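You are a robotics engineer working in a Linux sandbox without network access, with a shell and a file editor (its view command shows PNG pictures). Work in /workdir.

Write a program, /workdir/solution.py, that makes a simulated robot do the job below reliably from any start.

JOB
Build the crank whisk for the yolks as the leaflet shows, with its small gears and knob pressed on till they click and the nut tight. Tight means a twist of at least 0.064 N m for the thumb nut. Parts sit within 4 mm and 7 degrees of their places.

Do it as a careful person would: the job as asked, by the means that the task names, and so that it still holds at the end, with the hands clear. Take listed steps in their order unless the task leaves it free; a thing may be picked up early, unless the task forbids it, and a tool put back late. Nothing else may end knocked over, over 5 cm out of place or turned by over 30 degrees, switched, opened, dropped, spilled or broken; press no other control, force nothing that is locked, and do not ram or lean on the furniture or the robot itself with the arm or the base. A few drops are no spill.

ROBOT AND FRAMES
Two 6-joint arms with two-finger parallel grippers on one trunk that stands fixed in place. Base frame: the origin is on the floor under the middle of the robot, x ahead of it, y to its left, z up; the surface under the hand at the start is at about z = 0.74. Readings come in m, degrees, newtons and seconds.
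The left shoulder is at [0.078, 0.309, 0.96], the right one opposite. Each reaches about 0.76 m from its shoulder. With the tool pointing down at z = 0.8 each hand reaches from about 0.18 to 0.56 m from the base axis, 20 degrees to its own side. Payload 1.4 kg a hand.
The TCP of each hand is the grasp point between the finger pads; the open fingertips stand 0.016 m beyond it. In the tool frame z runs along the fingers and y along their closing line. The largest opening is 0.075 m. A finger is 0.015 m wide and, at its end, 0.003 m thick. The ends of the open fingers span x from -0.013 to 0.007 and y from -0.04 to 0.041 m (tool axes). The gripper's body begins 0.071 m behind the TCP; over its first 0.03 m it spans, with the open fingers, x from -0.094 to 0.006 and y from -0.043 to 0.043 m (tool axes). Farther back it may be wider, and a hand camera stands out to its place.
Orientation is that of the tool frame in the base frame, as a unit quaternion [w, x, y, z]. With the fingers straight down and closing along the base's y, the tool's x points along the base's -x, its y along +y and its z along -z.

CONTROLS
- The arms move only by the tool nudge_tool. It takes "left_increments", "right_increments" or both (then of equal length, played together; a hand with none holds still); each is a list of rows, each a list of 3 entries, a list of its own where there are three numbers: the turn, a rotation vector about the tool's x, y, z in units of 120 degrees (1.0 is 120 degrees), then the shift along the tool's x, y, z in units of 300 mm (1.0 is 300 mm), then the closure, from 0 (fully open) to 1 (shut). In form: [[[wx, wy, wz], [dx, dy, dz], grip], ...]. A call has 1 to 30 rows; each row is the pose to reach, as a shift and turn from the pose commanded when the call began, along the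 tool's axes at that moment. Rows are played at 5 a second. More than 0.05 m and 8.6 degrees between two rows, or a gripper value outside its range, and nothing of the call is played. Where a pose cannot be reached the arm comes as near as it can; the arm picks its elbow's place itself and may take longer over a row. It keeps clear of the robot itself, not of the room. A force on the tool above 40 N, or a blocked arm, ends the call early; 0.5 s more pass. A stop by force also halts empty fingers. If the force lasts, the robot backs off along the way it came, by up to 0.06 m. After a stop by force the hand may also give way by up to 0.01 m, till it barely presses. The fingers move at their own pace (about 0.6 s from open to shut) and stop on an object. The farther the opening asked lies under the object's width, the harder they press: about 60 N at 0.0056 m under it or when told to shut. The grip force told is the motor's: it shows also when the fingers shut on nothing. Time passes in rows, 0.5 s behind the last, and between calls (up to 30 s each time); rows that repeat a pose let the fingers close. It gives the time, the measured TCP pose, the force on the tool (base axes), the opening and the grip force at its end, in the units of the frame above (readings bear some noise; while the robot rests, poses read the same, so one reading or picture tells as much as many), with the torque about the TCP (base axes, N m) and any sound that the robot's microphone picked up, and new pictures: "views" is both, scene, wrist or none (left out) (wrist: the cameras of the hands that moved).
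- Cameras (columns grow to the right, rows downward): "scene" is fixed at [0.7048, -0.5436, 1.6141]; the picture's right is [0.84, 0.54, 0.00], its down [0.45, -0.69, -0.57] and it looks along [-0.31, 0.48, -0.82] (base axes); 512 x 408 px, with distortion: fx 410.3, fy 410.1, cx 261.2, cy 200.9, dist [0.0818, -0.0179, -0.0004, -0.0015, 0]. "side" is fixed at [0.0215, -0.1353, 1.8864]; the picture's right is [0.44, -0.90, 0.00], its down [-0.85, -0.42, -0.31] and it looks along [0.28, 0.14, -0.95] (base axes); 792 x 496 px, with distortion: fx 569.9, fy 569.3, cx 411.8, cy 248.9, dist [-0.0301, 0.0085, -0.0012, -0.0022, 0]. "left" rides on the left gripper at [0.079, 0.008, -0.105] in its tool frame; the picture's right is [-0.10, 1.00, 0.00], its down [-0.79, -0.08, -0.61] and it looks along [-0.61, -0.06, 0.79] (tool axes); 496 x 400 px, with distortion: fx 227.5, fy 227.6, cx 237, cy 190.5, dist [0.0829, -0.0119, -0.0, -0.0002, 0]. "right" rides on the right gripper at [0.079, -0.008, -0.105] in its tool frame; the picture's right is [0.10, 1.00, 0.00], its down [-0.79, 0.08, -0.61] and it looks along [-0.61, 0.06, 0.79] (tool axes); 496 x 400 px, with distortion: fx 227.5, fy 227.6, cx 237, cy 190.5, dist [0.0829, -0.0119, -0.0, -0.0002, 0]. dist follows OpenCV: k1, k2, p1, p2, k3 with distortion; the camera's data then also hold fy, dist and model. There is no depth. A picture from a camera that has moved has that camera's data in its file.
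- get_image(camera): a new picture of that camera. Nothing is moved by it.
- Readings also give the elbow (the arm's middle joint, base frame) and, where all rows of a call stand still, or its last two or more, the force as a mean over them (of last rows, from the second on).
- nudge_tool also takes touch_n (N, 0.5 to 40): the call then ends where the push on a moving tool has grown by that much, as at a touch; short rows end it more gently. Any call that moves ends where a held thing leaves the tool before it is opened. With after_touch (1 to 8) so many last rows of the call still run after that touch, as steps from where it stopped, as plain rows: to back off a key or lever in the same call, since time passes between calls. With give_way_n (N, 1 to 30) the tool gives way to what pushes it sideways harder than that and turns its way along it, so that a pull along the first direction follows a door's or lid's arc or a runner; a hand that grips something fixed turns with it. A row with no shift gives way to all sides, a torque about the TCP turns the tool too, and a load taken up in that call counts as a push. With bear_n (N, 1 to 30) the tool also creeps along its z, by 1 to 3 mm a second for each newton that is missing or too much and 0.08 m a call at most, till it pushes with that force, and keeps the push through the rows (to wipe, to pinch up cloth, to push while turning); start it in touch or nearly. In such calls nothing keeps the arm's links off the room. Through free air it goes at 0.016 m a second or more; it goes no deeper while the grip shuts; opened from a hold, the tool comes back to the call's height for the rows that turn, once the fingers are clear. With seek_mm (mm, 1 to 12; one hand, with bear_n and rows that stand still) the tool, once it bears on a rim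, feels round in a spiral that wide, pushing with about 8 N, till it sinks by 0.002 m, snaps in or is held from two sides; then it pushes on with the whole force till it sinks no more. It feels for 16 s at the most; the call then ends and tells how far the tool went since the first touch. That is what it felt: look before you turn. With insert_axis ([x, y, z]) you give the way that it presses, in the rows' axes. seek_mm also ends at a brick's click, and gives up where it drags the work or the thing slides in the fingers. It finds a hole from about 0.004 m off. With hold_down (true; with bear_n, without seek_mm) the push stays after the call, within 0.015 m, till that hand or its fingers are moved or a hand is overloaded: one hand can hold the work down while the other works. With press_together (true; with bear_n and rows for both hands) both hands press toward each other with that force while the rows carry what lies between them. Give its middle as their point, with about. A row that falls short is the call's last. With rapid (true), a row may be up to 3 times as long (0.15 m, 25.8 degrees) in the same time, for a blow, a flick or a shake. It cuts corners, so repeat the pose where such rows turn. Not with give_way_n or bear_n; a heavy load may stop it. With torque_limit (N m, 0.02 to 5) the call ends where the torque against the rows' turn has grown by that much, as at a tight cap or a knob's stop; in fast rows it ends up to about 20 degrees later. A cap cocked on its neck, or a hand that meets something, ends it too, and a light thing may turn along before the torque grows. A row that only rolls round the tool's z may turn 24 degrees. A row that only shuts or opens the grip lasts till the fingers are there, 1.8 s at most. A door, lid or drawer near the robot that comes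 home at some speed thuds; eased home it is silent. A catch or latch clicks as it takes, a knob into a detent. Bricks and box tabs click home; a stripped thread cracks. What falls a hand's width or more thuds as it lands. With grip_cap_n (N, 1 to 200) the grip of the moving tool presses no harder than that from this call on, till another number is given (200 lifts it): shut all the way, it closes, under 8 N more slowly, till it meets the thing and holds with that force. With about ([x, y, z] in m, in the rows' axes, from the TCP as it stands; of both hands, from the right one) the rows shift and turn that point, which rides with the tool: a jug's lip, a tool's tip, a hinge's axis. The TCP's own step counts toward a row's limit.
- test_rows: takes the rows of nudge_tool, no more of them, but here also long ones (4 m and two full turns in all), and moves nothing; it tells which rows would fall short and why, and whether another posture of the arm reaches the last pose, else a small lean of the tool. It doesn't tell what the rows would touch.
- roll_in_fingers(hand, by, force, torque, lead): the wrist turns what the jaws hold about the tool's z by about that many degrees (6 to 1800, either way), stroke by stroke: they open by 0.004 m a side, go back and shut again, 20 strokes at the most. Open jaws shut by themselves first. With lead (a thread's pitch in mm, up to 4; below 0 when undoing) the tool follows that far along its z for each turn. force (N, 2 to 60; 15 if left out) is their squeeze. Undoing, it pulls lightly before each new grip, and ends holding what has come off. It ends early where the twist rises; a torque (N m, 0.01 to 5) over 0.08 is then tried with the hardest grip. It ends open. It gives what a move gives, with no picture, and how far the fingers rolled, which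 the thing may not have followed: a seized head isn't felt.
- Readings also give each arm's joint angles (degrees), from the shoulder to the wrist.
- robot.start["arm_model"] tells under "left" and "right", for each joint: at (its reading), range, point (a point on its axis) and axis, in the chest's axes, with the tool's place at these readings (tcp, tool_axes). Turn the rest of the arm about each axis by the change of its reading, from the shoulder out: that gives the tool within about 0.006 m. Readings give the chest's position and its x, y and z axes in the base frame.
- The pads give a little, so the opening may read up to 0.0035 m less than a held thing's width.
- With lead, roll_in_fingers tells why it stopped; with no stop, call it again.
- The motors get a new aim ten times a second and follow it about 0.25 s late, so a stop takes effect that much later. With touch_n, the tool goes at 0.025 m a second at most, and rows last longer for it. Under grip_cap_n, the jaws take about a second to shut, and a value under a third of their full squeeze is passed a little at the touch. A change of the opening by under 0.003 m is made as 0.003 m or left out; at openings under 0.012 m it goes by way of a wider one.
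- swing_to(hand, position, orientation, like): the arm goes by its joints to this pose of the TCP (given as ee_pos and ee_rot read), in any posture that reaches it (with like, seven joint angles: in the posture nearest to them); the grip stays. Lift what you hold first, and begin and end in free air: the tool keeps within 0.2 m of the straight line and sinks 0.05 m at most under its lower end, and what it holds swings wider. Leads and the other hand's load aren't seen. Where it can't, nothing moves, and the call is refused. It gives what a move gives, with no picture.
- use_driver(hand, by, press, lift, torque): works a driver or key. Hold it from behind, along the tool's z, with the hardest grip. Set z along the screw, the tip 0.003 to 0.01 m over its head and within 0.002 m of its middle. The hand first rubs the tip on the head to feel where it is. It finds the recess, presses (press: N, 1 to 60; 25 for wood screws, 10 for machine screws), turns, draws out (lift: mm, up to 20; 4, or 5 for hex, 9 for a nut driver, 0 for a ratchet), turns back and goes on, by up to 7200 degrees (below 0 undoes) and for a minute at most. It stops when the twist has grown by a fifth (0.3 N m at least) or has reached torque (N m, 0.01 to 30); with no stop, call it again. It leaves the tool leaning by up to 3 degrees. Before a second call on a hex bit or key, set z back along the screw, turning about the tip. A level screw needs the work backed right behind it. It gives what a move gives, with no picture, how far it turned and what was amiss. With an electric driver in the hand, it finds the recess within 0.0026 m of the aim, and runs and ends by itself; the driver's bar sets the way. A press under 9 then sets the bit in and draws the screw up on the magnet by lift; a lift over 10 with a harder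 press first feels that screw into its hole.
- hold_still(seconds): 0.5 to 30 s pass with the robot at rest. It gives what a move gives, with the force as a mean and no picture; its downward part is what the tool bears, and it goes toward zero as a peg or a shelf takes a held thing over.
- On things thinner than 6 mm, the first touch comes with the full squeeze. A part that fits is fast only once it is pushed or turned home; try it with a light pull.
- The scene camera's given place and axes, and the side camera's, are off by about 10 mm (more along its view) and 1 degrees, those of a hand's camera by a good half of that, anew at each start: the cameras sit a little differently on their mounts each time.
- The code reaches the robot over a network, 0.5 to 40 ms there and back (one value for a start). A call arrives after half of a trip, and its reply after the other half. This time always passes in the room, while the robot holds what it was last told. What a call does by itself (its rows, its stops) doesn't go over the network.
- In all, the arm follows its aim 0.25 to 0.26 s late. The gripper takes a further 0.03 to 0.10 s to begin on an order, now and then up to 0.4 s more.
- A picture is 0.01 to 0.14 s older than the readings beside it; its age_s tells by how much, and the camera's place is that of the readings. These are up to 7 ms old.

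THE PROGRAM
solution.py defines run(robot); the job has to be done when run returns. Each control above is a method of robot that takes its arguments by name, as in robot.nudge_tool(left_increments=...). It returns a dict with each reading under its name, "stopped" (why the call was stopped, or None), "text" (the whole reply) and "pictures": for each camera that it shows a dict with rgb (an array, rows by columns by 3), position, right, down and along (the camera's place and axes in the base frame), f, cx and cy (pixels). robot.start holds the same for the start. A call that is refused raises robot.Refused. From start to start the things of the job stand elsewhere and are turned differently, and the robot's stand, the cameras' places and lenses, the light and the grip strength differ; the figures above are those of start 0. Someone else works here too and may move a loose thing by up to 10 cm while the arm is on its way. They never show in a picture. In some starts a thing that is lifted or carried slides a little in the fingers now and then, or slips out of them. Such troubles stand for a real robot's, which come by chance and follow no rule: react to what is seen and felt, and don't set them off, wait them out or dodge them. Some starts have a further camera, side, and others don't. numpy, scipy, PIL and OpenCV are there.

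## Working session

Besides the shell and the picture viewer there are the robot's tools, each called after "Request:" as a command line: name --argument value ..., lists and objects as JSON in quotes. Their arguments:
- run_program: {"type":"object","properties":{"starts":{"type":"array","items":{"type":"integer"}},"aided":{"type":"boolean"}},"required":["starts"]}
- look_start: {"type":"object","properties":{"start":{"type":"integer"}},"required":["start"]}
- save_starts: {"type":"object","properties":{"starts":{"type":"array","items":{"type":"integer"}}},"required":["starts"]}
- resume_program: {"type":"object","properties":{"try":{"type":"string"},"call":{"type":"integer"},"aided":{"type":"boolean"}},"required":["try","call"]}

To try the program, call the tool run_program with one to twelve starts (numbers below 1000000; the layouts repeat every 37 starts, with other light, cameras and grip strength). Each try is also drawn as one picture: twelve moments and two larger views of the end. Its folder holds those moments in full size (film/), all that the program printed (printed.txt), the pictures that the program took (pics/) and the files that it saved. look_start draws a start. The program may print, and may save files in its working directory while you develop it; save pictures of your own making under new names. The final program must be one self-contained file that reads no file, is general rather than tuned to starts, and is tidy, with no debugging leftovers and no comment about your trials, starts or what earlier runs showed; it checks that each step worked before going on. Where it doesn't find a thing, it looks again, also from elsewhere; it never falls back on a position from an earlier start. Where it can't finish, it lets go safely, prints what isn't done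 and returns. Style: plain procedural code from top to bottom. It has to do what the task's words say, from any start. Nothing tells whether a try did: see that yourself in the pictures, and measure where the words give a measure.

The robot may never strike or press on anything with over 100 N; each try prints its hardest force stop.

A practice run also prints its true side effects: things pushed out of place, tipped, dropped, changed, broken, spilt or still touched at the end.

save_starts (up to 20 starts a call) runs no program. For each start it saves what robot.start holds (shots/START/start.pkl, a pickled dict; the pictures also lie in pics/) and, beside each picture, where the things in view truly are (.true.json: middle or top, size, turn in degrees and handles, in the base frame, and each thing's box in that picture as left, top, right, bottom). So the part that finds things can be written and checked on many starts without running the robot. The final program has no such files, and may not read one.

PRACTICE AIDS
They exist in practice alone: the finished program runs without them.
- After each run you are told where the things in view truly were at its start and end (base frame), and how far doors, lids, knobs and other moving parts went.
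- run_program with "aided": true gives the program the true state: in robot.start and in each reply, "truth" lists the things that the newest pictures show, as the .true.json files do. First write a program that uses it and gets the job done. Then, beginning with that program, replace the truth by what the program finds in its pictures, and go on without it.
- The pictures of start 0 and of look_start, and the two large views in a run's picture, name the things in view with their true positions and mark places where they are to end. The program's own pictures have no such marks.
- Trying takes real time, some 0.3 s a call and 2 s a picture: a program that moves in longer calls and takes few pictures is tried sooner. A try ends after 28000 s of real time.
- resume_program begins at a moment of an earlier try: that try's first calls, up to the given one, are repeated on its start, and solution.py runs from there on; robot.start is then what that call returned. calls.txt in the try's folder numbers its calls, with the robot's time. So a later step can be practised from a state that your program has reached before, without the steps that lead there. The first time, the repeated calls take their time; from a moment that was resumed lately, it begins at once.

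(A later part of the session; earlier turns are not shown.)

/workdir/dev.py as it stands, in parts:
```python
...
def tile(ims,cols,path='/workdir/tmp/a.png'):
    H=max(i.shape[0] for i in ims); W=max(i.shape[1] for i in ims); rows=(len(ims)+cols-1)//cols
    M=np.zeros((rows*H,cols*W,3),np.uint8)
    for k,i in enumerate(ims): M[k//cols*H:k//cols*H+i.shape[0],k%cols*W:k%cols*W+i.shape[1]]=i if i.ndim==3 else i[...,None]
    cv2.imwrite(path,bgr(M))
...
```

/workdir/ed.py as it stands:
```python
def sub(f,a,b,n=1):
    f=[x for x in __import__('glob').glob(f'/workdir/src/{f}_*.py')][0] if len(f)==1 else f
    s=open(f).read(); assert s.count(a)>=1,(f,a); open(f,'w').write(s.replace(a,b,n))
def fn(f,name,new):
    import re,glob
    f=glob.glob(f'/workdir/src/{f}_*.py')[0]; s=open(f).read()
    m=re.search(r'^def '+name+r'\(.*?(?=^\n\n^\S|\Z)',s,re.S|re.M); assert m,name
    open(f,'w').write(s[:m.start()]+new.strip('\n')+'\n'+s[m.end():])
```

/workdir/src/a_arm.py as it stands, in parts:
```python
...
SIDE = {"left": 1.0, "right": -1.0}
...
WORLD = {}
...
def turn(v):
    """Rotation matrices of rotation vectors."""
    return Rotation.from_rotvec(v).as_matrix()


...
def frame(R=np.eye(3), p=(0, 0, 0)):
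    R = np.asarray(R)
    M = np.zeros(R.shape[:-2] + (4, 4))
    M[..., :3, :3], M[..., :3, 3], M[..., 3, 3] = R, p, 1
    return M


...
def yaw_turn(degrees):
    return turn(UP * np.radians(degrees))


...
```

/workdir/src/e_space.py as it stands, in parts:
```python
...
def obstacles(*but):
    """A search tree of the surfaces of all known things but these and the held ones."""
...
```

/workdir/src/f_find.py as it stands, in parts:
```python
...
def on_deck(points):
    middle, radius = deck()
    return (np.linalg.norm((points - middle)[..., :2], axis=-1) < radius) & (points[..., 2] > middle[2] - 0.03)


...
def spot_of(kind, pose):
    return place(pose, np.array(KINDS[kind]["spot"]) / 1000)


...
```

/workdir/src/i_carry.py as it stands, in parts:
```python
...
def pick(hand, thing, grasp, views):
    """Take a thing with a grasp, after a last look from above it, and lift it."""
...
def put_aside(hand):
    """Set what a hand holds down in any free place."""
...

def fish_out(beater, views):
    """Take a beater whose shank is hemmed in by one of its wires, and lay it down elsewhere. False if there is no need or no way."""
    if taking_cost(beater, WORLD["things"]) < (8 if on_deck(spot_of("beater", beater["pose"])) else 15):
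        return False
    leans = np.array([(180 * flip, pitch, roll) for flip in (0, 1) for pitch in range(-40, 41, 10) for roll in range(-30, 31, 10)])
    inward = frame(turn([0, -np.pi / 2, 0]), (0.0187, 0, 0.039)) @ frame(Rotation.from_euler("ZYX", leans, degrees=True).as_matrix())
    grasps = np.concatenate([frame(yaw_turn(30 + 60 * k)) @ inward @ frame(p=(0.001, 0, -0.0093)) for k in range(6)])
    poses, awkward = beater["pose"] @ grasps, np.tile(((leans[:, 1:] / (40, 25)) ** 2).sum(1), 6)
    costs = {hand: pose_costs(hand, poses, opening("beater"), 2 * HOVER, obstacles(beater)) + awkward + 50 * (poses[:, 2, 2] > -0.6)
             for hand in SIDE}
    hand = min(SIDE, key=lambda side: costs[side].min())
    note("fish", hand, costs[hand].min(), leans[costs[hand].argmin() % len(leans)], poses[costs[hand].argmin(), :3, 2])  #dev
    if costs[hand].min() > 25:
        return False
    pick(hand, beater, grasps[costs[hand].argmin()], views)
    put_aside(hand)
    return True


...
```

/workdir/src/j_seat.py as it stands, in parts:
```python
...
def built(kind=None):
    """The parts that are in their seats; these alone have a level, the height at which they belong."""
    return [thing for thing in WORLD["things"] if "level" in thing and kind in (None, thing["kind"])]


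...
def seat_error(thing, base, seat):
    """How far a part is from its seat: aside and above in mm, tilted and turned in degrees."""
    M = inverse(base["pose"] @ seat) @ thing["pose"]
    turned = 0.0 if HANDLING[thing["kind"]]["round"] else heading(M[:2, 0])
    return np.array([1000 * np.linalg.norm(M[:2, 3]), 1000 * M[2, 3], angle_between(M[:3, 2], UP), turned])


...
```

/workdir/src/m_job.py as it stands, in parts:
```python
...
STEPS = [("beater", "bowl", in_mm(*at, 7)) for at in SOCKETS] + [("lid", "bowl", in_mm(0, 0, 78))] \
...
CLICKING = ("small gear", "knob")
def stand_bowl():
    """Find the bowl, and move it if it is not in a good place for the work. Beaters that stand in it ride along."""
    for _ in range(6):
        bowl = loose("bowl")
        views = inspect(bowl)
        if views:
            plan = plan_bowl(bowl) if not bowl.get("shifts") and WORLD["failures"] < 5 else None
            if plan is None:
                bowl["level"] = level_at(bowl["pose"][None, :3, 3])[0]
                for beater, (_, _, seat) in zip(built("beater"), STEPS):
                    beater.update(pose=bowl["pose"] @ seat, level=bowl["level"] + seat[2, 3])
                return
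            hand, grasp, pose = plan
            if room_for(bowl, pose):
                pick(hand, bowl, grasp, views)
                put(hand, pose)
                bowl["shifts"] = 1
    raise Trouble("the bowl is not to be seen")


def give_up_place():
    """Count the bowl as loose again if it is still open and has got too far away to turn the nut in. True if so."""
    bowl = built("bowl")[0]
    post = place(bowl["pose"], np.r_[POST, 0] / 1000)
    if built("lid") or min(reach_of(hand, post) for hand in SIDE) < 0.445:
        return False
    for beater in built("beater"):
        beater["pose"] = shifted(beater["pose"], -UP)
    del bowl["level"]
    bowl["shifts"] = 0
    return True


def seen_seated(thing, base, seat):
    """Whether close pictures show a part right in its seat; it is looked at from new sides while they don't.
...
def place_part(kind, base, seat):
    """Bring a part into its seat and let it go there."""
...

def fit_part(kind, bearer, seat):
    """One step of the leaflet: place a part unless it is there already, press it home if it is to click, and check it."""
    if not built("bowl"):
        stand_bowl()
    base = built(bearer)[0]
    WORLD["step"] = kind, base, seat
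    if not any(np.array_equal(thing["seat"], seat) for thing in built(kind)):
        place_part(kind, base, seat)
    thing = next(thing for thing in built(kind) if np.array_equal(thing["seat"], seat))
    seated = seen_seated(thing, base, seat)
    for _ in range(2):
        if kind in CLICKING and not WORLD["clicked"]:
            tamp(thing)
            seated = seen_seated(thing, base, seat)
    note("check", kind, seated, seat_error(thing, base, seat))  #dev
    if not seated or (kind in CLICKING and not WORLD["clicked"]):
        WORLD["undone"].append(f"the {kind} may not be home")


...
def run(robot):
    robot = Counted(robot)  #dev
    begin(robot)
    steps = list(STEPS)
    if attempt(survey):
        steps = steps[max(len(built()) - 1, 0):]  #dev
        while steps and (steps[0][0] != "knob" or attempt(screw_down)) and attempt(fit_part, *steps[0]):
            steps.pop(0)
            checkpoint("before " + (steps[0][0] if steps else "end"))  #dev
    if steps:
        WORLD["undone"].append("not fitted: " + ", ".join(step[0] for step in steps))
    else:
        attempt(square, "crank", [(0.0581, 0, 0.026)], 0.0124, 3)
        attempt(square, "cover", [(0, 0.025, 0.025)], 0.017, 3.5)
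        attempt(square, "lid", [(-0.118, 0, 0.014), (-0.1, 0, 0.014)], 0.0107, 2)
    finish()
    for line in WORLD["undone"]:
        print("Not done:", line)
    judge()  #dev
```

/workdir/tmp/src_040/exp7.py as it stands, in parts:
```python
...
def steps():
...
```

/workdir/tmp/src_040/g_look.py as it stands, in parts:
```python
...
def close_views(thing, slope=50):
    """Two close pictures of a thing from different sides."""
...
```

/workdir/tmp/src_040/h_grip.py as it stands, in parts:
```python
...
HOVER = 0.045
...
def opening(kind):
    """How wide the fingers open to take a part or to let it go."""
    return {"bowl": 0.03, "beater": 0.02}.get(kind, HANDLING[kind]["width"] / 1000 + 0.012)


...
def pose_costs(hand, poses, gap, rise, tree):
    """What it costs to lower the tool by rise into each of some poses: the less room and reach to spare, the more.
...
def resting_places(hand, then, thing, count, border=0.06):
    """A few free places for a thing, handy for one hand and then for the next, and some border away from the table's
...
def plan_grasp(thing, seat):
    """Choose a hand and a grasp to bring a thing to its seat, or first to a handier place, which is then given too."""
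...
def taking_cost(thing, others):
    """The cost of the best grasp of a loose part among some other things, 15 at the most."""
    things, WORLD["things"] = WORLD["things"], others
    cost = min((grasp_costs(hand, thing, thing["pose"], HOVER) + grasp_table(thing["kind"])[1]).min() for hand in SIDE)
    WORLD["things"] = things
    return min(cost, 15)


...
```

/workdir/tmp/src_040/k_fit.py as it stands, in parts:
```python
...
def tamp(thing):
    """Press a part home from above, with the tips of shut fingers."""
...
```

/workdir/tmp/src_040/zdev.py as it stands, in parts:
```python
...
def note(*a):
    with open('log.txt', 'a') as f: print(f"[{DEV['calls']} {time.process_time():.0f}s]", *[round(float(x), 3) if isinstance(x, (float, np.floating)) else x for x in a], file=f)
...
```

```bash
cd /workdir; python3 - <<'EOF'
from ed import *
fn('i','fish_out','''def wire_grasp(beater):
    """The cost, the hand and the grasp of the best way to pinch one of a lying beater's upper wires."""
    leans = np.array([(180 * flip, pitch, roll) for flip in (0, 1) for pitch in range(-40, 41, 10) for roll in range(-30, 31, 10)])
    inward = frame(turn([0, -np.pi / 2, 0]), (0.0187, 0, 0.039)) @ frame(Rotation.from_euler("ZYX", leans, degrees=True).as_matrix())
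    grasps = np.concatenate([frame(yaw_turn(30 + 60 * k)) @ inward @ frame(p=(0.001, 0, -0.0093)) for k in range(6)])
    poses = beater["pose"] @ grasps
    awkward = np.tile(((leans[:, 1:] / (40, 25)) ** 2).sum(1), 6) + 50 * (poses[:, 2, 2] > -0.6)
    costs = {hand: pose_costs(hand, poses, opening("beater"), 2 * HOVER, obstacles(beater)) + awkward for hand in SIDE}
    return min((costs[hand].min(), hand, grasps[costs[hand].argmin()]) for hand in SIDE)


def fish_out(beater, views):
    """Take a beater whose shank is hemmed in by a wire instead and lay it down elsewhere, or first one that stands in
    the way in the bowl. False if there is no need or no way."""
    in_bowl = on_deck(spot_of("beater", beater["pose"]))
    if taking_cost(beater, WORLD["things"]) < (8 if in_bowl else 15):
        return False
    cost, hand, grasp = wire_grasp(beater)
    note("fish", hand, cost)  #dev
    if cost > 12 and in_bowl and built("beater"):
        beater = built("beater")[0]
        views = close_views(beater)
        hand, grasp, _ = plan_grasp(beater, next(resting_places(hand, hand, beater, 1))[0])
        del beater["level"]
    elif cost > 25:
        return False
    pick(hand, beater, grasp, views)
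    put_aside(hand)
    return True
''')
sub('m','''def fit_part(kind, bearer, seat):''','''def seated(kind, seat):
    """The part that is in a seat, or None."""
    return next((thing for thing in built(kind) if np.array_equal(thing["seat"], seat)), None)


def fit_part(kind, bearer, seat):''')
sub('m','''    if not any(np.array_equal(thing["seat"], seat) for thing in built(kind)):
        place_part(kind, base, seat)
    thing = next(thing for thing in built(kind) if np.array_equal(thing["seat"], seat))
    seated = seen_seated(thing, base, seat)
    for _ in range(2):
        if kind in CLICKING and not WORLD["clicked"]:
            tamp(thing)
            seated = seen_seated(thing, base, seat)
    note("check", kind, seated, seat_error(thing, base, seat))  #dev
    if not seated or''','''    if seated(kind, seat) is None:
        place_part(kind, base, seat)
    thing = seated(kind, seat)
    home = seen_seated(thing, base, seat)
    for _ in range(2):
        if kind in CLICKING and not WORLD["clicked"]:
            tamp(thing)
            home = seen_seated(thing, base, seat)
    note("check", kind, home, seat_error(thing, base, seat))  #dev
    if not home or''')
sub('m','''            steps.pop(0)
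''','''            steps = [step for step in STEPS if seated(step[0], step[2]) is None]
''')
EOF
grep -n "seated" src/*.py | grep -v m_job; sed -n '/^def run/,$p' src/m_job.py; ./build.sh src/zdev.py; echo "040_start78 534" > ck.txt
```

```text
def run(robot):
    robot = Counted(robot)  #dev
    begin(robot)
    steps = list(STEPS)
    if attempt(survey):
        steps = steps[max(len(built()) - 1, 0):]  #dev
        while steps and (steps[0][0] != "knob" or attempt(screw_down)) and attempt(fit_part, *steps[0]):
            steps = [step for step in STEPS if seated(step[0], step[2]) is None]
            checkpoint("before " + (steps[0][0] if steps else "end"))  #dev
    if steps:
        WORLD["undone"].append("not fitted: " + ", ".join(step[0] for step in steps))
    else:
        attempt(square, "crank", [(0.0581, 0, 0.026)], 0.0124, 3)
        attempt(square, "cover", [(0, 0.025, 0.025)], 0.017, 3.5)
        attempt(square, "lid", [(-0.118, 0, 0.014), (-0.1, 0, 0.014)], 0.0107, 2)
    finish()
    for line in WORLD["undone"]:
        print("Not done:", line)
    judge()  #dev
3003 solution.py
```

```bash
cd /workdir; python3 - <<'EOF'
from ed import *
sub('m','''                for beater, (_, _, seat) in zip(built("beater"), STEPS):
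                    beater.update(pose=bowl["pose"] @ seat, level=bowl["level"] + seat[2, 3])''','''                for beater in built("beater"):
                    beater.update(pose=bowl["pose"] @ beater["seat"], level=bowl["level"] + beater["seat"][2, 3])''')
EOF
cat > src/exp14.py <<'EOF'

STEPS[2:] = []
square = lambda *a: None
EOF
./build.sh src/zdev.py src/exp14.py
```

```text
3006 solution.py
```

Request:
resume_program --try "040_start78" --call 540 --aided true

```text
start 78: the program ran to its end; ended at 1285 s after 383 calls; force stops 0; side effects: none; picture: runs/042_start78/film.png
truly, at the start (base frame, m): beating bowl middle [0.436, 0.098, 0.784], turned -75.0 degrees; wire beater middle [0.541, 0.296, 0.765], turned -163.0 degrees; wire beater middle [0.237, 0.436, 0.755], turned 160.0 degrees; gear lid middle [0.538, 0.434, 0.789], turned -172.0 degrees; drive gear middle [0.52, -0.377, 0.766], turned 177.0 degrees; gear cover middle [0.503, -0.076, 0.767], turned 90.0 degrees; crank arm middle [0.258, 0.076, 0.75], turned 18.0 degrees; small gear middle [0.242, -0.269, 0.758], turned 79.0 degrees; small gear middle [0.414, -0.256, 0.758], turned -148.0 degrees; thumb nut middle [0.306, -0.312, 0.753], turned 88.0 degrees; crank knob middle [0.252, -0.053, 0.762], turned -121.0 degrees; gear board middle [0.388, -0.171, 0.745], turned -92.0 degrees; beater board middle [0.442, 0.355, 0.753], turned -84.0 degrees
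truly, at the end (base frame, m): beating bowl middle [0.408, 0.103, 0.784], turned -178.0 degrees; wire beater middle [0.386, 0.117, 0.796], turned -162.0 degrees; wire beater middle [0.429, 0.119, 0.796], turned 37.0 degrees; gear lid middle [0.538, 0.434, 0.789], turned -172.0 degrees; drive gear middle [0.52, -0.377, 0.766], turned 177.0 degrees; gear cover middle [0.503, -0.076, 0.767], turned 90.0 degrees; crank arm middle [0.258, 0.076, 0.75], turned 18.0 degrees; small gear middle [0.242, -0.269, 0.758], turned 79.0 degrees; small gear middle [0.414, -0.256, 0.758], turned -148.0 degrees; thumb nut middle [0.306, -0.312, 0.753], turned 88.0 degrees; crank knob middle [0.292, -0.118, 0.762], turned 45.0 degrees; beater board middle [0.442, 0.355, 0.753], turned -84.0 degrees; gear board middle [0.388, -0.171, 0.745], turned -92.0 degrees
```

```bash
cd /workdir; W=170 ./L 042_start78 | grep -v "  base\|  hold\|change\|base bowl\|hold beater" | head -50
```

```text
== 042_start78
[534 1s] restored 040_start78 534
[538 1s] TROUBLE the beater has slipped out of the fingers ['attempt', 'fit_part', 'place_part', 'line_up', 'hover_over', 'sight_seat']
[562 6s] seek 0.17 ['beater'] {'beater': ['b0.00']}
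[580 46s] search whisk beater [1.65 1.65 0.61 1.65 1.65 0.4 0.24 0.29 0.35 0.11 0.19 0.09] 12
[586 46s] inspect crank [1.37] trust 1.373 moved [-0.3 -0.04 -0.03] tilt 0.074
[592 47s] inspect beater [1.31] trust 1.307 moved [-1.67 -0.93 -0.22] tilt 105.06
[598 48s] inspect beater [1.85] trust 1.851 moved [0.34 0.35 0.37] tilt 105.681
[598 48s] fish left 1.337
[602 49s] in sight 0.925
[602 49s] hover beater 1.327 [1.16 0.14 -0.21]
[615 49s] gripped beater gap 0.8 60.5 off [1.23 -0.1 -0.23]
[617 55s] no view 1 ['right']
[622 58s] no view 1 ['right']
[627 64s] inspect lid [0.86, 0.86] trust 0.862 moved [0.17 4.96 -0.36] tilt 0.17
[635 65s] put beater [0.4 0.19 -0.58] gap 0.8
[645 68s] inspect beater [0.75, 1.18] trust 1.179 moved [4.14 -8.09 0.01] tilt 105.775
[645 71s] plan beater left direct inf cost 9.041 lean 102 take 1.546 own 4.895 stage
[649 71s] in sight 1.0
[649 72s] hover beater 1.449 [0.68 2.41 -0.92]
[664 72s] gripped beater gap 4.4 60.0 off [-0.13 -0.1 -0.51]
[674 72s] put beater [-0.45 0.5 -1.31] gap 4.4
[684 75s] inspect beater [1.23, 1.9] trust 1.903 moved [-0.1 -2.59 0.15] tilt 106.494
[684 78s] plan beater left direct 5.55 cost 5.55 lean 72 take 1.261 own 3.262 
[688 78s] in sight 1.0
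[688 78s] hover beater 1.65 [-0.6 2.36 -1.65]
[705 78s] gripped beater gap 4.6 59.5 off [0.62 0.03 1.98]
[717 80s] room [23.15 23.4 ] [5.48] 0.825
[725 81s] CHECKPOINT over beater
[753 82s] sink -1.0 0.187 [0.4 -0.13]
[759 83s] insert error [0.18 -0.35 0.44 0. ]
[779 85s] sight beater 1.132 [20.36 -16.36 5.4 ]
[779 85s] check beater True [0.73 -1.6 2.24 0. ]
[779 85s] CHECKPOINT before beater
[785 86s] inspect beater [1.7] trust 1.696 moved [-1.31 2.25 -0.25] tilt 105.549
[785 88s] plan beater left direct 20.754 cost 8.383 lean 78 take 1.062 own 3.175 stage
[789 88s] in sight 1.0
[789 89s] hover beater 1.386 [-0.38 1.28 -0.85]
[800 89s] gripped beater gap 4.6 60.0 off [0.54 0.24 -0.41]
[812 89s] put beater [0.4 -0.51 -0.19] gap 4.6
[824 89s] inspect beater [1.49] trust 1.487 moved [0.1 -0.94 0.75] tilt 104.246
[824 91s] plan beater left direct 5.01 cost 5.01 lean 72 take 1.044 own 3.262 
[830 92s] in sight 1.0
[830 92s] hover beater 1.348 [1.34 0.74 -1.22]
[841 92s] gripped beater gap 4.6 59.7 off [0.05 -0.04 0. ]
[851 94s] room [23.43 23.74] [6.46] 0.721
[859 94s] CHECKPOINT over beater
[885 96s] sink -1.0 -0.918 [0.32 -0.12]
[891 97s] insert error [1.91 -0.25 1.93 0. ]
[905 99s] sight beater 1.133 [-21.33 -15.42 5.36]
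```

```bash
cd /workdir; ./build.sh src/zdev.py
```

```text
3003 solution.py
```

Request:
run_program --starts '[98,99,100,101,102,103,104,105,106,107,110]' --aided true

```text
start 98: the program ran to its end; ended at 2444 s after 1874 calls; force stops 0; side effects: none; picture: runs/043_start98/film.png
truly, at the start (base frame, m): beating bowl middle [0.487, 0.081, 0.784], turned -97.0 degrees; wire beater middle [0.352, 0.085, 0.755], turned 77.0 degrees; wire beater middle [0.401, 0.332, 0.756], turned 52.0 degrees; gear lid middle [0.569, 0.46, 0.789], turned -73.0 degrees; drive gear middle [0.453, -0.327, 0.772], turned 103.0 degrees; gear cover middle [0.544, -0.125, 0.767], turned -128.0 degrees; crank arm middle [0.654, 0.04, 0.75], turned -179.0 degrees; small gear middle [0.346, 0.007, 0.748], turned -103.0 degrees; small gear middle [0.534, -0.282, 0.758], turned -171.0 degrees; thumb nut middle [0.32, -0.31, 0.747], turned -36.0 degrees; crank knob middle [0.656, -0.182, 0.762], turned 149.0 degrees; beater board middle [0.547, 0.399, 0.753], turned -79.0 degrees
truly, at the end (base frame, m): beating bowl middle [0.456, 0.177, 0.784], turned 150.0 degrees; wire beater middle [0.483, 0.18, 0.796], turned 131.0 degrees; wire beater middle [0.446, 0.202, 0.796], turned 155.0 degrees; gear lid middle [0.479, 0.163, 0.857], turned 149.0 degrees; drive gear middle [0.443, 0.155, 0.859], turned -141.0 degrees; gear cover middle [0.455, 0.176, 0.85], turned 150.0 degrees; crank arm middle [0.441, 0.18, 0.878], turned 94.0 degrees; small gear middle [0.483, 0.18, 0.842], turned -61.0 degrees; small gear middle [0.446, 0.202, 0.842], turned -155.0 degrees; thumb nut middle [0.443, 0.155, 0.893], turned 83.0 degrees; crank knob middle [0.438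, 0.214, 0.891], turned -115.0 degrees; beater board middle [0.547, 0.399, 0.753], turned -79.0 degrees

start 99: the program ran to its end; ended at 2057 s after 1597 calls; force stops 0; side effects: none; picture: runs/043_start99/film.png
truly, at the start (base frame, m): beating bowl middle [0.486, 0.11, 0.784], turned -76.0 degrees; wire beater middle [0.288, 0.444, 0.755], turned 73.0 degrees; wire beater middle [0.292, 0.233, 0.755], turned -169.0 degrees; gear lid middle [0.543, 0.51, 0.789], turned -52.0 degrees; drive gear middle [0.582, -0.361, 0.766], turned -127.0 degrees; gear cover middle [0.573, -0.205, 0.767], turned -30.0 degrees; crank arm middle [0.291, 0.128, 0.75], turned -15.0 degrees; small gear middle [0.273, -0.239, 0.748], turned 172.0 degrees; small gear middle [0.563, -0.037, 0.752], turned 57.0 degrees; thumb nut middle [0.284, -0.196, 0.747], turned 24.0 degrees; crank knob middle [0.371, -0.074, 0.762], turned -93.0 degrees; gear board middle [0.496, -0.179, 0.745], turned -93.0 degrees; beater board middle [0.48, 0.435, 0.753], turned -95.0 degrees
truly, at the end (base frame, m): beating bowl middle [0.399, 0.041, 0.784], turned 119.0 degrees; wire beater middle [0.404, 0.067, 0.796], turned 99.0 degrees; wire beater middle [0.424, 0.03, 0.796], turned 89.0 degrees; gear lid middle [0.413, 0.018, 0.857], turned 119.0 degrees; drive gear middle [0.378, 0.029, 0.859], turned -77.0 degrees; gear cover middle [0.401, 0.041, 0.85], turned 119.0 degrees; crank arm middle [0.389, 0.052, 0.878], turned 65.0 degrees; small gear middle [0.404, 0.067, 0.842], turned -72.0 degrees; small gear middle [0.424, 0.03, 0.842], turned 118.0 degrees; thumb nut middle [0.378, 0.029, 0.893], turned 55.0 degrees; crank knob middle [0.403, 0.082, 0.891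], turned -150.0 degrees; beater board middle [0.48, 0.435, 0.753], turned -95.0 degrees

start 100: the program ran to its end; ended at 2687 s after 2136 calls; force stops 0; side effects: none; picture: runs/043_start100/film.png
truly, at the start (base frame, m): beating bowl middle [0.534, 0.166, 0.784], turned -95.0 degrees; wire beater middle [0.484, 0.321, 0.765], turned -172.0 degrees; wire beater middle [0.705, 0.216, 0.756], turned 58.0 degrees; gear lid middle [0.614, 0.487, 0.789], turned -29.0 degrees; drive gear middle [0.65, -0.233, 0.776], turned -176.0 degrees; gear cover middle [0.625, -0.106, 0.767], turned -88.0 degrees; crank arm middle [0.466, 0.002, 0.757], turned 83.0 degrees; small gear middle [0.457, -0.247, 0.758], turned -18.0 degrees; small gear middle [0.347, 0.059, 0.748], turned 110.0 degrees; thumb nut middle [0.596, -0.327, 0.747], turned -98.0 degrees; crank knob middle [0.327, -0.184, 0.752], turned -46.0 degrees; gear board middle [0.518, -0.15, 0.745], turned -90.0 degrees; beater board middle [0.497, 0.432, 0.753], turned -92.0 degrees
truly, at the end (base frame, m): beating bowl middle [0.436, 0.159, 0.784], turned -176.0 degrees; wire beater middle [0.456, 0.176, 0.796], turned -12.0 degrees; gear lid middle [0.462, 0.16, 0.857], turned -177.0 degrees; drive gear middle [0.436, 0.134, 0.859], turned -139.0 degrees; gear cover middle [0.435, 0.16, 0.85], turned -177.0 degrees; crank arm middle [0.419, 0.153, 0.879], turned 130.0 degrees; small gear middle [0.456, 0.176, 0.842], turned -21.0 degrees; small gear middle [0.414, 0.174, 0.842], turned -66.0 degrees; thumb nut middle [0.436, 0.134, 0.899], turned 33.0 degrees; crank knob middle [0.327, -0.184, 0.752], turned -46.0 degrees; beater board middle [0.497, 0.432, 0.753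], turned -92.0 degrees; gear board middle [0.518, -0.15, 0.745], turned -90.0 degrees
Not done: the other arm cannot make way
Not done: not fitted: knob

start 101: the program ran to its end; ended at 2513 s after 1938 calls; force stops 0; side effects: none; picture: runs/043_start101/film.png
truly, at the start (base frame, m): beating bowl middle [0.498, 0.23, 0.784], turned -90.0 degrees; wire beater middle [0.608, 0.3, 0.755], turned -11.0 degrees; wire beater middle [0.348, 0.225, 0.755], turned 97.0 degrees; gear lid middle [0.585, 0.52, 0.789], turned -88.0 degrees; drive gear middle [0.486, -0.196, 0.772], turned 85.0 degrees; gear cover middle [0.615, 0.017, 0.767], turned -61.0 degrees; crank arm middle [0.377, -0.201, 0.756], turned -85.0 degrees; small gear middle [0.44, 0.332, 0.748], turned 6.0 degrees; small gear middle [0.552, -0.235, 0.748], turned 13.0 degrees; thumb nut middle [0.32, 0.024, 0.747], turned -159.0 degrees; crank knob middle [0.447, -0.101, 0.762], turned 30.0 degrees; gear board middle [0.516, -0.037, 0.745], turned -88.0 degrees; beater board middle [0.535, 0.516, 0.753], turned -88.0 degrees
truly, at the end (base frame, m): beating bowl middle [0.463, 0.166, 0.784], turned 28.0 degrees; wire beater middle [0.452, 0.141, 0.796], turned 29.0 degrees; wire beater middle [0.488, 0.162, 0.796], turned 89.0 degrees; gear lid middle [0.439, 0.152, 0.857], turned 29.0 degrees; drive gear middle [0.45, 0.187, 0.859], turned -170.0 degrees; gear cover middle [0.462, 0.166, 0.85], turned 29.0 degrees; crank arm middle [0.472, 0.176, 0.878], turned -26.0 degrees; small gear middle [0.488, 0.162, 0.842], turned 144.0 degrees; small gear middle [0.452, 0.141, 0.842], turned 18.0 degrees; thumb nut middle [0.45, 0.187, 0.893], turned -123.0 degrees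; crank knob middle [0.502, 0.161, 0.891], turned 153.0 degrees; beater board middle [0.535, 0.516, 0.753], turned -88.0 degrees

start 102: the program ran to its end; ended at 2333 s after 1804 calls; force stops 0; side effects: none; picture: runs/043_start102/film.png
truly, at the start (base frame, m): beating bowl middle [0.393, 0.127, 0.784], turned -90.0 degrees; wire beater middle [0.543, 0.336, 0.763], turned 69.0 degrees; wire beater middle [0.523, 0.176, 0.755], turned -33.0 degrees; gear lid middle [0.464, 0.529, 0.789], turned -95.0 degrees; drive gear middle [0.582, -0.288, 0.776], turned 114.0 degrees; gear cover middle [0.5, -0.085, 0.767], turned -110.0 degrees; crank arm middle [0.238, 0.155, 0.75], turned -118.0 degrees; small gear middle [0.482, -0.249, 0.758], turned -130.0 degrees; small gear middle [0.383, -0.336, 0.748], turned -137.0 degrees; thumb nut middle [0.316, -0.346, 0.747], turned 169.0 degrees; crank knob middle [0.278, 0.051, 0.752], turned 173.0 degrees; beater board middle [0.409, 0.45, 0.753], turned -87.0 degrees; gear board middle [0.426, -0.179, 0.745], turned -83.0 degrees
truly, at the end (base frame, m): beating bowl middle [0.393, 0.128, 0.784], turned -91.0 degrees; wire beater middle [0.378, 0.149, 0.796], turned 69.0 degrees; wire beater middle [0.376, 0.107, 0.796], turned 3.0 degrees; gear lid middle [0.394, 0.154, 0.857], turned -92.0 degrees; drive gear middle [0.417, 0.126, 0.859], turned 161.0 degrees; gear cover middle [0.392, 0.127, 0.85], turned -93.0 degrees; crank arm middle [0.397, 0.111, 0.878], turned -145.0 degrees; small gear middle [0.376, 0.106, 0.842], turned -39.0 degrees; thumb nut middle [0.418, 0.126, 0.893], turned -63.0 degrees; crank knob middle [0.369, 0.092, 0.891], turned -116.0 degrees; beater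 board middle [0.409, 0.45, 0.753], turned -87.0 degrees; gear board middle [0.426, -0.179, 0.745], turned -83.0 degrees

start 103: the program ran to its end; ended at 2454 s after 1952 calls; force stops 0; side effects: none; picture: runs/043_start103/film.png
truly, at the start (base frame, m): beating bowl middle [0.525, 0.205, 0.784], turned -92.0 degrees; wire beater middle [0.376, 0.484, 0.756], turned 91.0 degrees; wire beater middle [0.333, 0.284, 0.755], turned 123.0 degrees; gear lid middle [0.635, 0.525, 0.789], turned -150.0 degrees; drive gear middle [0.582, -0.248, 0.766], turned -65.0 degrees; gear cover middle [0.632, 0.01, 0.767], turned -176.0 degrees; crank arm middle [0.365, 0.121, 0.75], turned 166.0 degrees; small gear middle [0.338, -0.214, 0.748], turned 54.0 degrees; small gear middle [0.49, -0.043, 0.758], turned 92.0 degrees; thumb nut middle [0.485, -0.2, 0.757], turned -55.0 degrees; crank knob middle [0.634, -0.093, 0.762], turned -23.0 degrees; beater board middle [0.546, 0.464, 0.753], turned -86.0 degrees
truly, at the end (base frame, m): beating bowl middle [0.444, 0.228, 0.784], turned 149.0 degrees; wire beater middle [0.471, 0.23, 0.796], turned 118.0 degrees; wire beater middle [0.435, 0.253, 0.796], turned 131.0 degrees; gear lid middle [0.466, 0.213, 0.857], turned 146.0 degrees; drive gear middle [0.431, 0.207, 0.859], turned -39.0 degrees; gear cover middle [0.445, 0.228, 0.85], turned 145.0 degrees; crank arm middle [0.43, 0.232, 0.878], turned 90.0 degrees; small gear middle [0.435, 0.253, 0.842], turned 124.0 degrees; small gear middle [0.471, 0.229, 0.842], turned 130.0 degrees; thumb nut middle [0.43, 0.207, 0.893], turned 24.0 degrees; crank knob middle [0.43, 0.265, 0.891], turned -156.0 degrees; beater board middle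 [0.546, 0.464, 0.753], turned -86.0 degrees

start 104: the program ran to its end; ended at 2193 s after 1702 calls; force stops 0; side effects: none; picture: runs/043_start104/film.png
truly, at the start (base frame, m): beating bowl middle [0.519, 0.161, 0.784], turned -72.0 degrees; wire beater middle [0.345, 0.287, 0.755], turned 77.0 degrees; wire beater middle [0.344, 0.16, 0.755], turned -162.0 degrees; gear lid middle [0.58, 0.385, 0.789], turned 180.0 degrees; drive gear middle [0.659, -0.167, 0.776], turned 44.0 degrees; gear cover middle [0.52, -0.035, 0.767], turned -2.0 degrees; crank arm middle [0.335, -0.078, 0.75], turned -80.0 degrees; small gear middle [0.406, -0.186, 0.758], turned 7.0 degrees; small gear middle [0.397, -0.018, 0.758], turned 80.0 degrees; thumb nut middle [0.37, 0.089, 0.747], turned 90.0 degrees; crank knob middle [0.471, -0.245, 0.762], turned -112.0 degrees; gear board middle [0.521, -0.127, 0.745], turned -79.0 degrees
truly, at the end (base frame, m): beating bowl middle [0.465, 0.193, 0.784], turned 149.0 degrees; wire beater middle [0.456, 0.219, 0.796], turned 45.0 degrees; wire beater middle [0.492, 0.197, 0.796], turned 99.0 degrees; gear lid middle [0.488, 0.18, 0.857], turned 147.0 degrees; drive gear middle [0.452, 0.174, 0.859], turned 71.0 degrees; gear cover middle [0.465, 0.196, 0.85], turned 147.0 degrees; crank arm middle [0.45, 0.199, 0.878], turned 94.0 degrees; small gear middle [0.457, 0.22, 0.842], turned -17.0 degrees; small gear middle [0.492, 0.197, 0.842], turned -79.0 degrees; thumb nut middle [0.452, 0.173, 0.893], turned 108.0 degrees; crank knob middle [0.448, 0.232, 0.891], turned -138.0 degrees; beater board middle [0.552, 0.483, 0.753], turned -99.0 degrees

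start 105: the program ran to its end; ended at 2244 s after 1729 calls; force stops 0; side effects: none; picture: runs/043_start105/film.png
truly, at the start (base frame, m): beating bowl middle [0.478, 0.156, 0.784], turned -91.0 degrees; wire beater middle [0.554, 0.267, 0.755], turned 36.0 degrees; wire beater middle [0.341, 0.05, 0.755], turned -9.0 degrees; gear lid middle [0.586, 0.446, 0.789], turned 169.0 degrees; drive gear middle [0.625, -0.285, 0.776], turned 79.0 degrees; gear cover middle [0.612, -0.094, 0.767], turned -34.0 degrees; crank arm middle [0.457, -0.093, 0.76], turned 136.0 degrees; small gear middle [0.313, -0.084, 0.748], turned 130.0 degrees; small gear middle [0.496, -0.292, 0.758], turned -177.0 degrees; thumb nut middle [0.43, -0.285, 0.757], turned -47.0 degrees; crank knob middle [0.358, 0.013, 0.752], turned -66.0 degrees; beater board middle [0.514, 0.435, 0.753], turned -91.0 degrees
truly, at the end (base frame, m): beating bowl middle [0.449, 0.158, 0.784], turned 153.0 degrees; wire beater middle [0.475, 0.162, 0.796], turned 113.0 degrees; wire beater middle [0.438, 0.182, 0.796], turned -178.0 degrees; gear lid middle [0.472, 0.145, 0.857], turned 151.0 degrees; drive gear middle [0.437, 0.136, 0.859], turned 124.0 degrees; gear cover middle [0.449, 0.158, 0.85], turned 151.0 degrees; crank arm middle [0.433, 0.161, 0.878], turned 97.0 degrees; small gear middle [0.475, 0.162, 0.842], turned -2.0 degrees; small gear middle [0.438, 0.183, 0.842], turned 176.0 degrees; thumb nut middle [0.437, 0.136, 0.893], turned -60.0 degrees; crank knob middle [0.429, 0.194, 0.891], turned -40.0 degrees; beater board middle [0.514, 0.435, 0.753], turned -91.0 degrees

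start 106: the program ran to its end; ended at 2417 s after 1881 calls; force stops 0; side effects: none; picture: runs/043_start106/film.png
truly, at the start (base frame, m): beating bowl middle [0.498, 0.23, 0.784], turned -90.0 degrees; wire beater middle [0.373, 0.291, 0.755], turned -90.0 degrees; wire beater middle [0.498, 0.369, 0.765], turned -87.0 degrees; gear lid middle [0.544, 0.6, 0.789], turned 154.0 degrees; drive gear middle [0.428, -0.202, 0.772], turned 68.0 degrees; gear cover middle [0.624, 0.04, 0.767], turned -101.0 degrees; crank arm middle [0.668, -0.125, 0.76], turned 76.0 degrees; small gear middle [0.399, 0.23, 0.748], turned -151.0 degrees; small gear middle [0.394, 0.132, 0.748], turned -51.0 degrees; thumb nut middle [0.584, -0.226, 0.747], turned 147.0 degrees; crank knob middle [0.44, 0.132, 0.752], turned -74.0 degrees; gear board middle [0.518, -0.05, 0.745], turned -90.0 degrees; beater board middle [0.551, 0.491, 0.753], turned -82.0 degrees
truly, at the end (base frame, m): beating bowl middle [0.426, -0.047, 0.794], turned 147.0 degrees; wire beater middle [0.452, -0.045, 0.806], turned -158.0 degrees; wire beater middle [0.417, -0.022, 0.806], turned 97.0 degrees; gear lid middle [0.448, -0.062, 0.867], turned 146.0 degrees; drive gear middle [0.411, -0.068, 0.869], turned 20.0 degrees; gear cover middle [0.425, -0.047, 0.86], turned 147.0 degrees; crank arm middle [0.411, -0.043, 0.888], turned 90.0 degrees; small gear middle [0.417, -0.022, 0.852], turned -169.0 degrees; small gear middle [0.452, -0.045, 0.852], turned -79.0 degrees; thumb nut middle [0.412, -0.068, 0.903], turned 169.0 degrees; crank knob middle [0.411, -0.009, 0.901], turned -31.0 degrees; beater board middle [0.551, 0.491, 0.753], turned -82.0 degrees

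start 107: the program ran to its end; ended at 2448 s after 1798 calls; force stops 0; side effects: none; picture: runs/043_start107/film.png
truly, at the start (base frame, m): beating bowl middle [0.456, 0.094, 0.784], turned -95.0 degrees; wire beater middle [0.293, 0.134, 0.755], turned -84.0 degrees; wire beater middle [0.327, 0.496, 0.756], turned 45.0 degrees; gear lid middle [0.54, 0.384, 0.789], turned 175.0 degrees; drive gear middle [0.505, -0.276, 0.776], turned 32.0 degrees; gear cover middle [0.496, -0.1, 0.767], turned 13.0 degrees; crank arm middle [0.642, -0.304, 0.75], turned -32.0 degrees; small gear middle [0.644, -0.017, 0.748], turned -24.0 degrees; small gear middle [0.545, -0.38, 0.748], turned -142.0 degrees; thumb nut middle [0.369, -0.191, 0.757], turned -74.0 degrees; crank knob middle [0.361, -0.328, 0.762], turned 174.0 degrees; beater board middle [0.485, 0.39, 0.753], turned -105.0 degrees; gear board middle [0.45, -0.196, 0.745], turned -91.0 degrees
truly, at the end (base frame, m): beating bowl middle [0.356, 0.014, 0.784], turned 26.0 degrees; wire beater middle [0.344, -0.01, 0.796], turned -12.0 degrees; wire beater middle [0.382, 0.009, 0.796], turned 71.0 degrees; gear lid middle [0.331, 0.003, 0.857], turned 25.0 degrees; drive gear middle [0.344, 0.037, 0.859], turned 69.0 degrees; gear cover middle [0.355, 0.015, 0.85], turned 26.0 degrees; crank arm middle [0.365, 0.023, 0.878], turned -31.0 degrees; small gear middle [0.344, -0.009, 0.842], turned 3.0 degrees; small gear middle [0.382, 0.008, 0.842], turned -99.0 degrees; thumb nut middle [0.345, 0.037, 0.893], turned 11.0 degrees; crank knob middle [0.394, 0.006, 0.891], turned -146.0 degrees; beater board middle [0.485, 0.39, 0.753], turned -105.0 degrees; gear board middle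 [0.45, -0.196, 0.745], turned -91.0 degrees

start 110: the program ran to its end; ended at 2247 s after 1660 calls; force stops 0; side effects: none; picture: runs/043_start110/film.png
truly, at the start (base frame, m): beating bowl middle [0.424, 0.199, 0.784], turned -106.0 degrees; wire beater middle [0.226, 0.405, 0.755], turned 13.0 degrees; wire beater middle [0.536, 0.547, 0.765], turned -151.0 degrees; gear lid middle [0.421, 0.421, 0.789], turned -15.0 degrees; drive gear middle [0.284, -0.105, 0.776], turned -20.0 degrees; gear cover middle [0.526, -0.204, 0.764], turned 172.0 degrees; crank arm middle [0.228, 0.009, 0.75], turned -111.0 degrees; small gear middle [0.559, 0.126, 0.748], turned 148.0 degrees; small gear middle [0.269, 0.105, 0.748], turned 137.0 degrees; thumb nut middle [0.376, -0.211, 0.747], turned -32.0 degrees; crank knob middle [0.387, 0.05, 0.762], turned 137.0 degrees; gear board middle [0.418, -0.05, 0.745], turned -90.0 degrees; beater board middle [0.4, 0.538, 0.753], turned -101.0 degrees
truly, at the end (base frame, m): beating bowl middle [0.424, 0.199, 0.784], turned -107.0 degrees; wire beater middle [0.401, 0.184, 0.796], turned 173.0 degrees; wire beater middle [0.415, 0.224, 0.796], turned 109.0 degrees; gear lid middle [0.431, 0.224, 0.857], turned -108.0 degrees; drive gear middle [0.446, 0.192, 0.859], turned 21.0 degrees; gear cover middle [0.423, 0.199, 0.85], turned -108.0 degrees; crank arm middle [0.422, 0.185, 0.878], turned -164.0 degrees; small gear middle [0.415, 0.224, 0.842], turned 19.0 degrees; small gear middle [0.401, 0.185, 0.842], turned 135.0 degrees; thumb nut middle [0.447, 0.191, 0.893], turned 8.0 degrees; crank knob middle [0.39, 0.176, 0.891], turned -105.0 degrees; beater board middle [0.4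, 0.538, 0.753], turned -101.0 degrees
```

```bash
cd /workdir; N=8 ./B 043; W=200 ./L 043_start100 | grep -n "before knob" ; grep -h "screwed" runs/043_*/log.txt | tr '\n' ' '
```

```text
== 043_start98 [1874 483s]
[1851 474s] cover twist 1.202 1.372
[1866 482s] lid twist -0.713 0.777
== 043_start99 [1597 456s]
[1574 451s] cover twist 1.137 1.321
[1587 456s] lid twist 0.115 0.844
== 043_start100 [2136 725s]
[1661 645s] TROUBLE the nut does not go into its seat ['place_part']
[1881 670s] BARRED right [-13.  23. -48.  -1.  -0. -27.] 0.06 0.503 right hand would fall short: row 4, 5, 6, 7, 8, 9, 10, 11, 12, 13, 14, 15 (row 4: joint 4 at its end (
[1883 670s] BARRED right [-12.  32. -67.   8.  -0. -26.] 0.034 0.501 right hand would fall short: row 1, 2, 3, 4, 5, 6, 7, 8, 9, 10, 11 (row 1: joint 4 at its end (1 is a
[1887 670s] BARRED right [-12.  32. -67.   8.  -0. -26.] 0.034 0.502 right hand would fall short: row 1, 2, 3, 4, 5, 6, 7, 8, 9, 10, 11 (row 1: joint 4 at its end (1 is a
[1889 670s] BARRED right [-12.  32. -67.   8.  -0. -26.] 0.034 0.502 right hand would fall short: row 1, 2, 3, 4, 5, 6, 7, 8, 9, 10, 11 (row 1: joint 4 at its end (1 is a
[1905 678s] BARRED right [-12.  32. -67.   8.  -0. -26.] 0.034 0.387 right hand would fall short: row 1, 2, 3, 4, 5, 6, 7, 8, 9, 10, 11 (row 1: joint 4 at its end (1 is a
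[1907 678s] BARRED right [-12.  32. -67.   8.  -0. -26.] 0.034 0.387 right hand would fall short: row 1, 2, 3, 4, 5, 6, 7, 8, 9, 10, 11 (row 1: joint 4 at its end (1 is a
[1913 678s] BARRED right [-12.  32. -67.   8.  -0. -26.] 0.034 0.502 right hand would fall short: row 1, 2, 3, 4, 5, 6, 7, 8, 9, 10, 11 (row 1: joint 4 at its end (1 is a
== 043_start101 [1938 478s]
[1913 471s] cover twist -0.768 1.54
[1928 478s] lid twist 1.693 0.781
== 043_start102 [1804 520s]
[243 204s] TROUBLE the beater is not in the fingers ['place_part', 'fetch', 'pick']
[410 239s] TROUBLE the beater is not in the fingers ['place_part', 'fetch', 'pick']
[1781 513s] cover twist 0.482 1.43
[1794 520s] lid twist -1.594 0.96
== 043_start103 [1952 471s]
[1927 464s] cover twist -0.833 1.517
[1944 471s] lid twist -1.86 0.864
== 043_start104 [1702 470s]
[1588 440s] RESYNC right [ -4.59  -0.05 -10.73] [ 1.32 -0.32 -0.27] [0. 0. 0. 0. 0. 0.]
[1649 456s] cover twist 0.707 1.427
[1664 463s] lid twist -2.475 0.821
[1694 469s] lid twist -0.237 0.801
== 043_start105 [1729 453s]
[1704 446s] cover twist 0.004 1.463
[1719 452s] lid twist -0.543 0.847
== 043_start106 [1881 554s]
[364 236s] TROUBLE the left hand was stopped: stopped in row 3 (left hand): the held thing left the tool ['place_part', 'insert', 'sink']
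[1854 547s] cover twist 1.418 1.327
[1871 554s] lid twist -1.077 0.789
== 043_start107 [1798 494s]
[338 225s] TROUBLE the beater is not in the fingers ['place_part', 'fetch', 'pick']
[439 248s] TROUBLE the beater is not in the fingers ['place_part', 'fetch', 'pick']
[794 321s] BARRED left [-60.  19.  33. -83.  34.  43.] -0.013 0.217 left hand would fall short: row 3, 4, 5, 6 (row 3: the arm would meet the robot's body; short by 0.015
[992 351s] TROUBLE the right arm was stopped on its way: stopped in row 5 (right hand): the held thing left the tool ['place_part', 'line_up', 'hover_over', 'go_to', 'tra
[1749 480s] cover twist 0.274 1.326
[1762 487s] lid twist 3.488 0.747
[1788 494s] lid twist -0.628 0.784
== 043_start110 [1660 488s]
[195 211s] BARRED left [-54.  13.  46. -81. -15. -73.] 0.016 0.276 left hand would fall short: row 10, 11, 12, 13, 14, 15, 16 (row 10: the arm would meet the robot's body
[390 247s] RESYNC left [-6.51 16.67 -9.05] [ 1.02  0.05 -0.24] [-0.82  2.14 -5.02  2.27 -0.47 -0.21]
[391 247s] TROUBLE the left hand finds no way ['place_part', 'fetch', 'put', 'go_to']
[1631 482s] cover twist 0.728 1.487
[1650 487s] lid twist 0.365 0.787
300:[1896 674s] CHECKPOINT before knob
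[1765 424s]   screwed 2162.127 0.07  [1572 456s]   screwed 2163.64 0.04  [1706 408s]   screwed 2161.293 0.06  [1470 417s]   screwed 2163.912 0.09  [1538 404s]   screwed 2161.601 0.05  [1662 493s]   screwed 2164.082 0.01  [1587 440s]   screwed 2163.399 0.06  [1427 431s]   screwed 2162.137 0.02  [1689 425s]   screwed 2165.888 0.0  [1375 390s]   screwed 2162.729 0.08  
```

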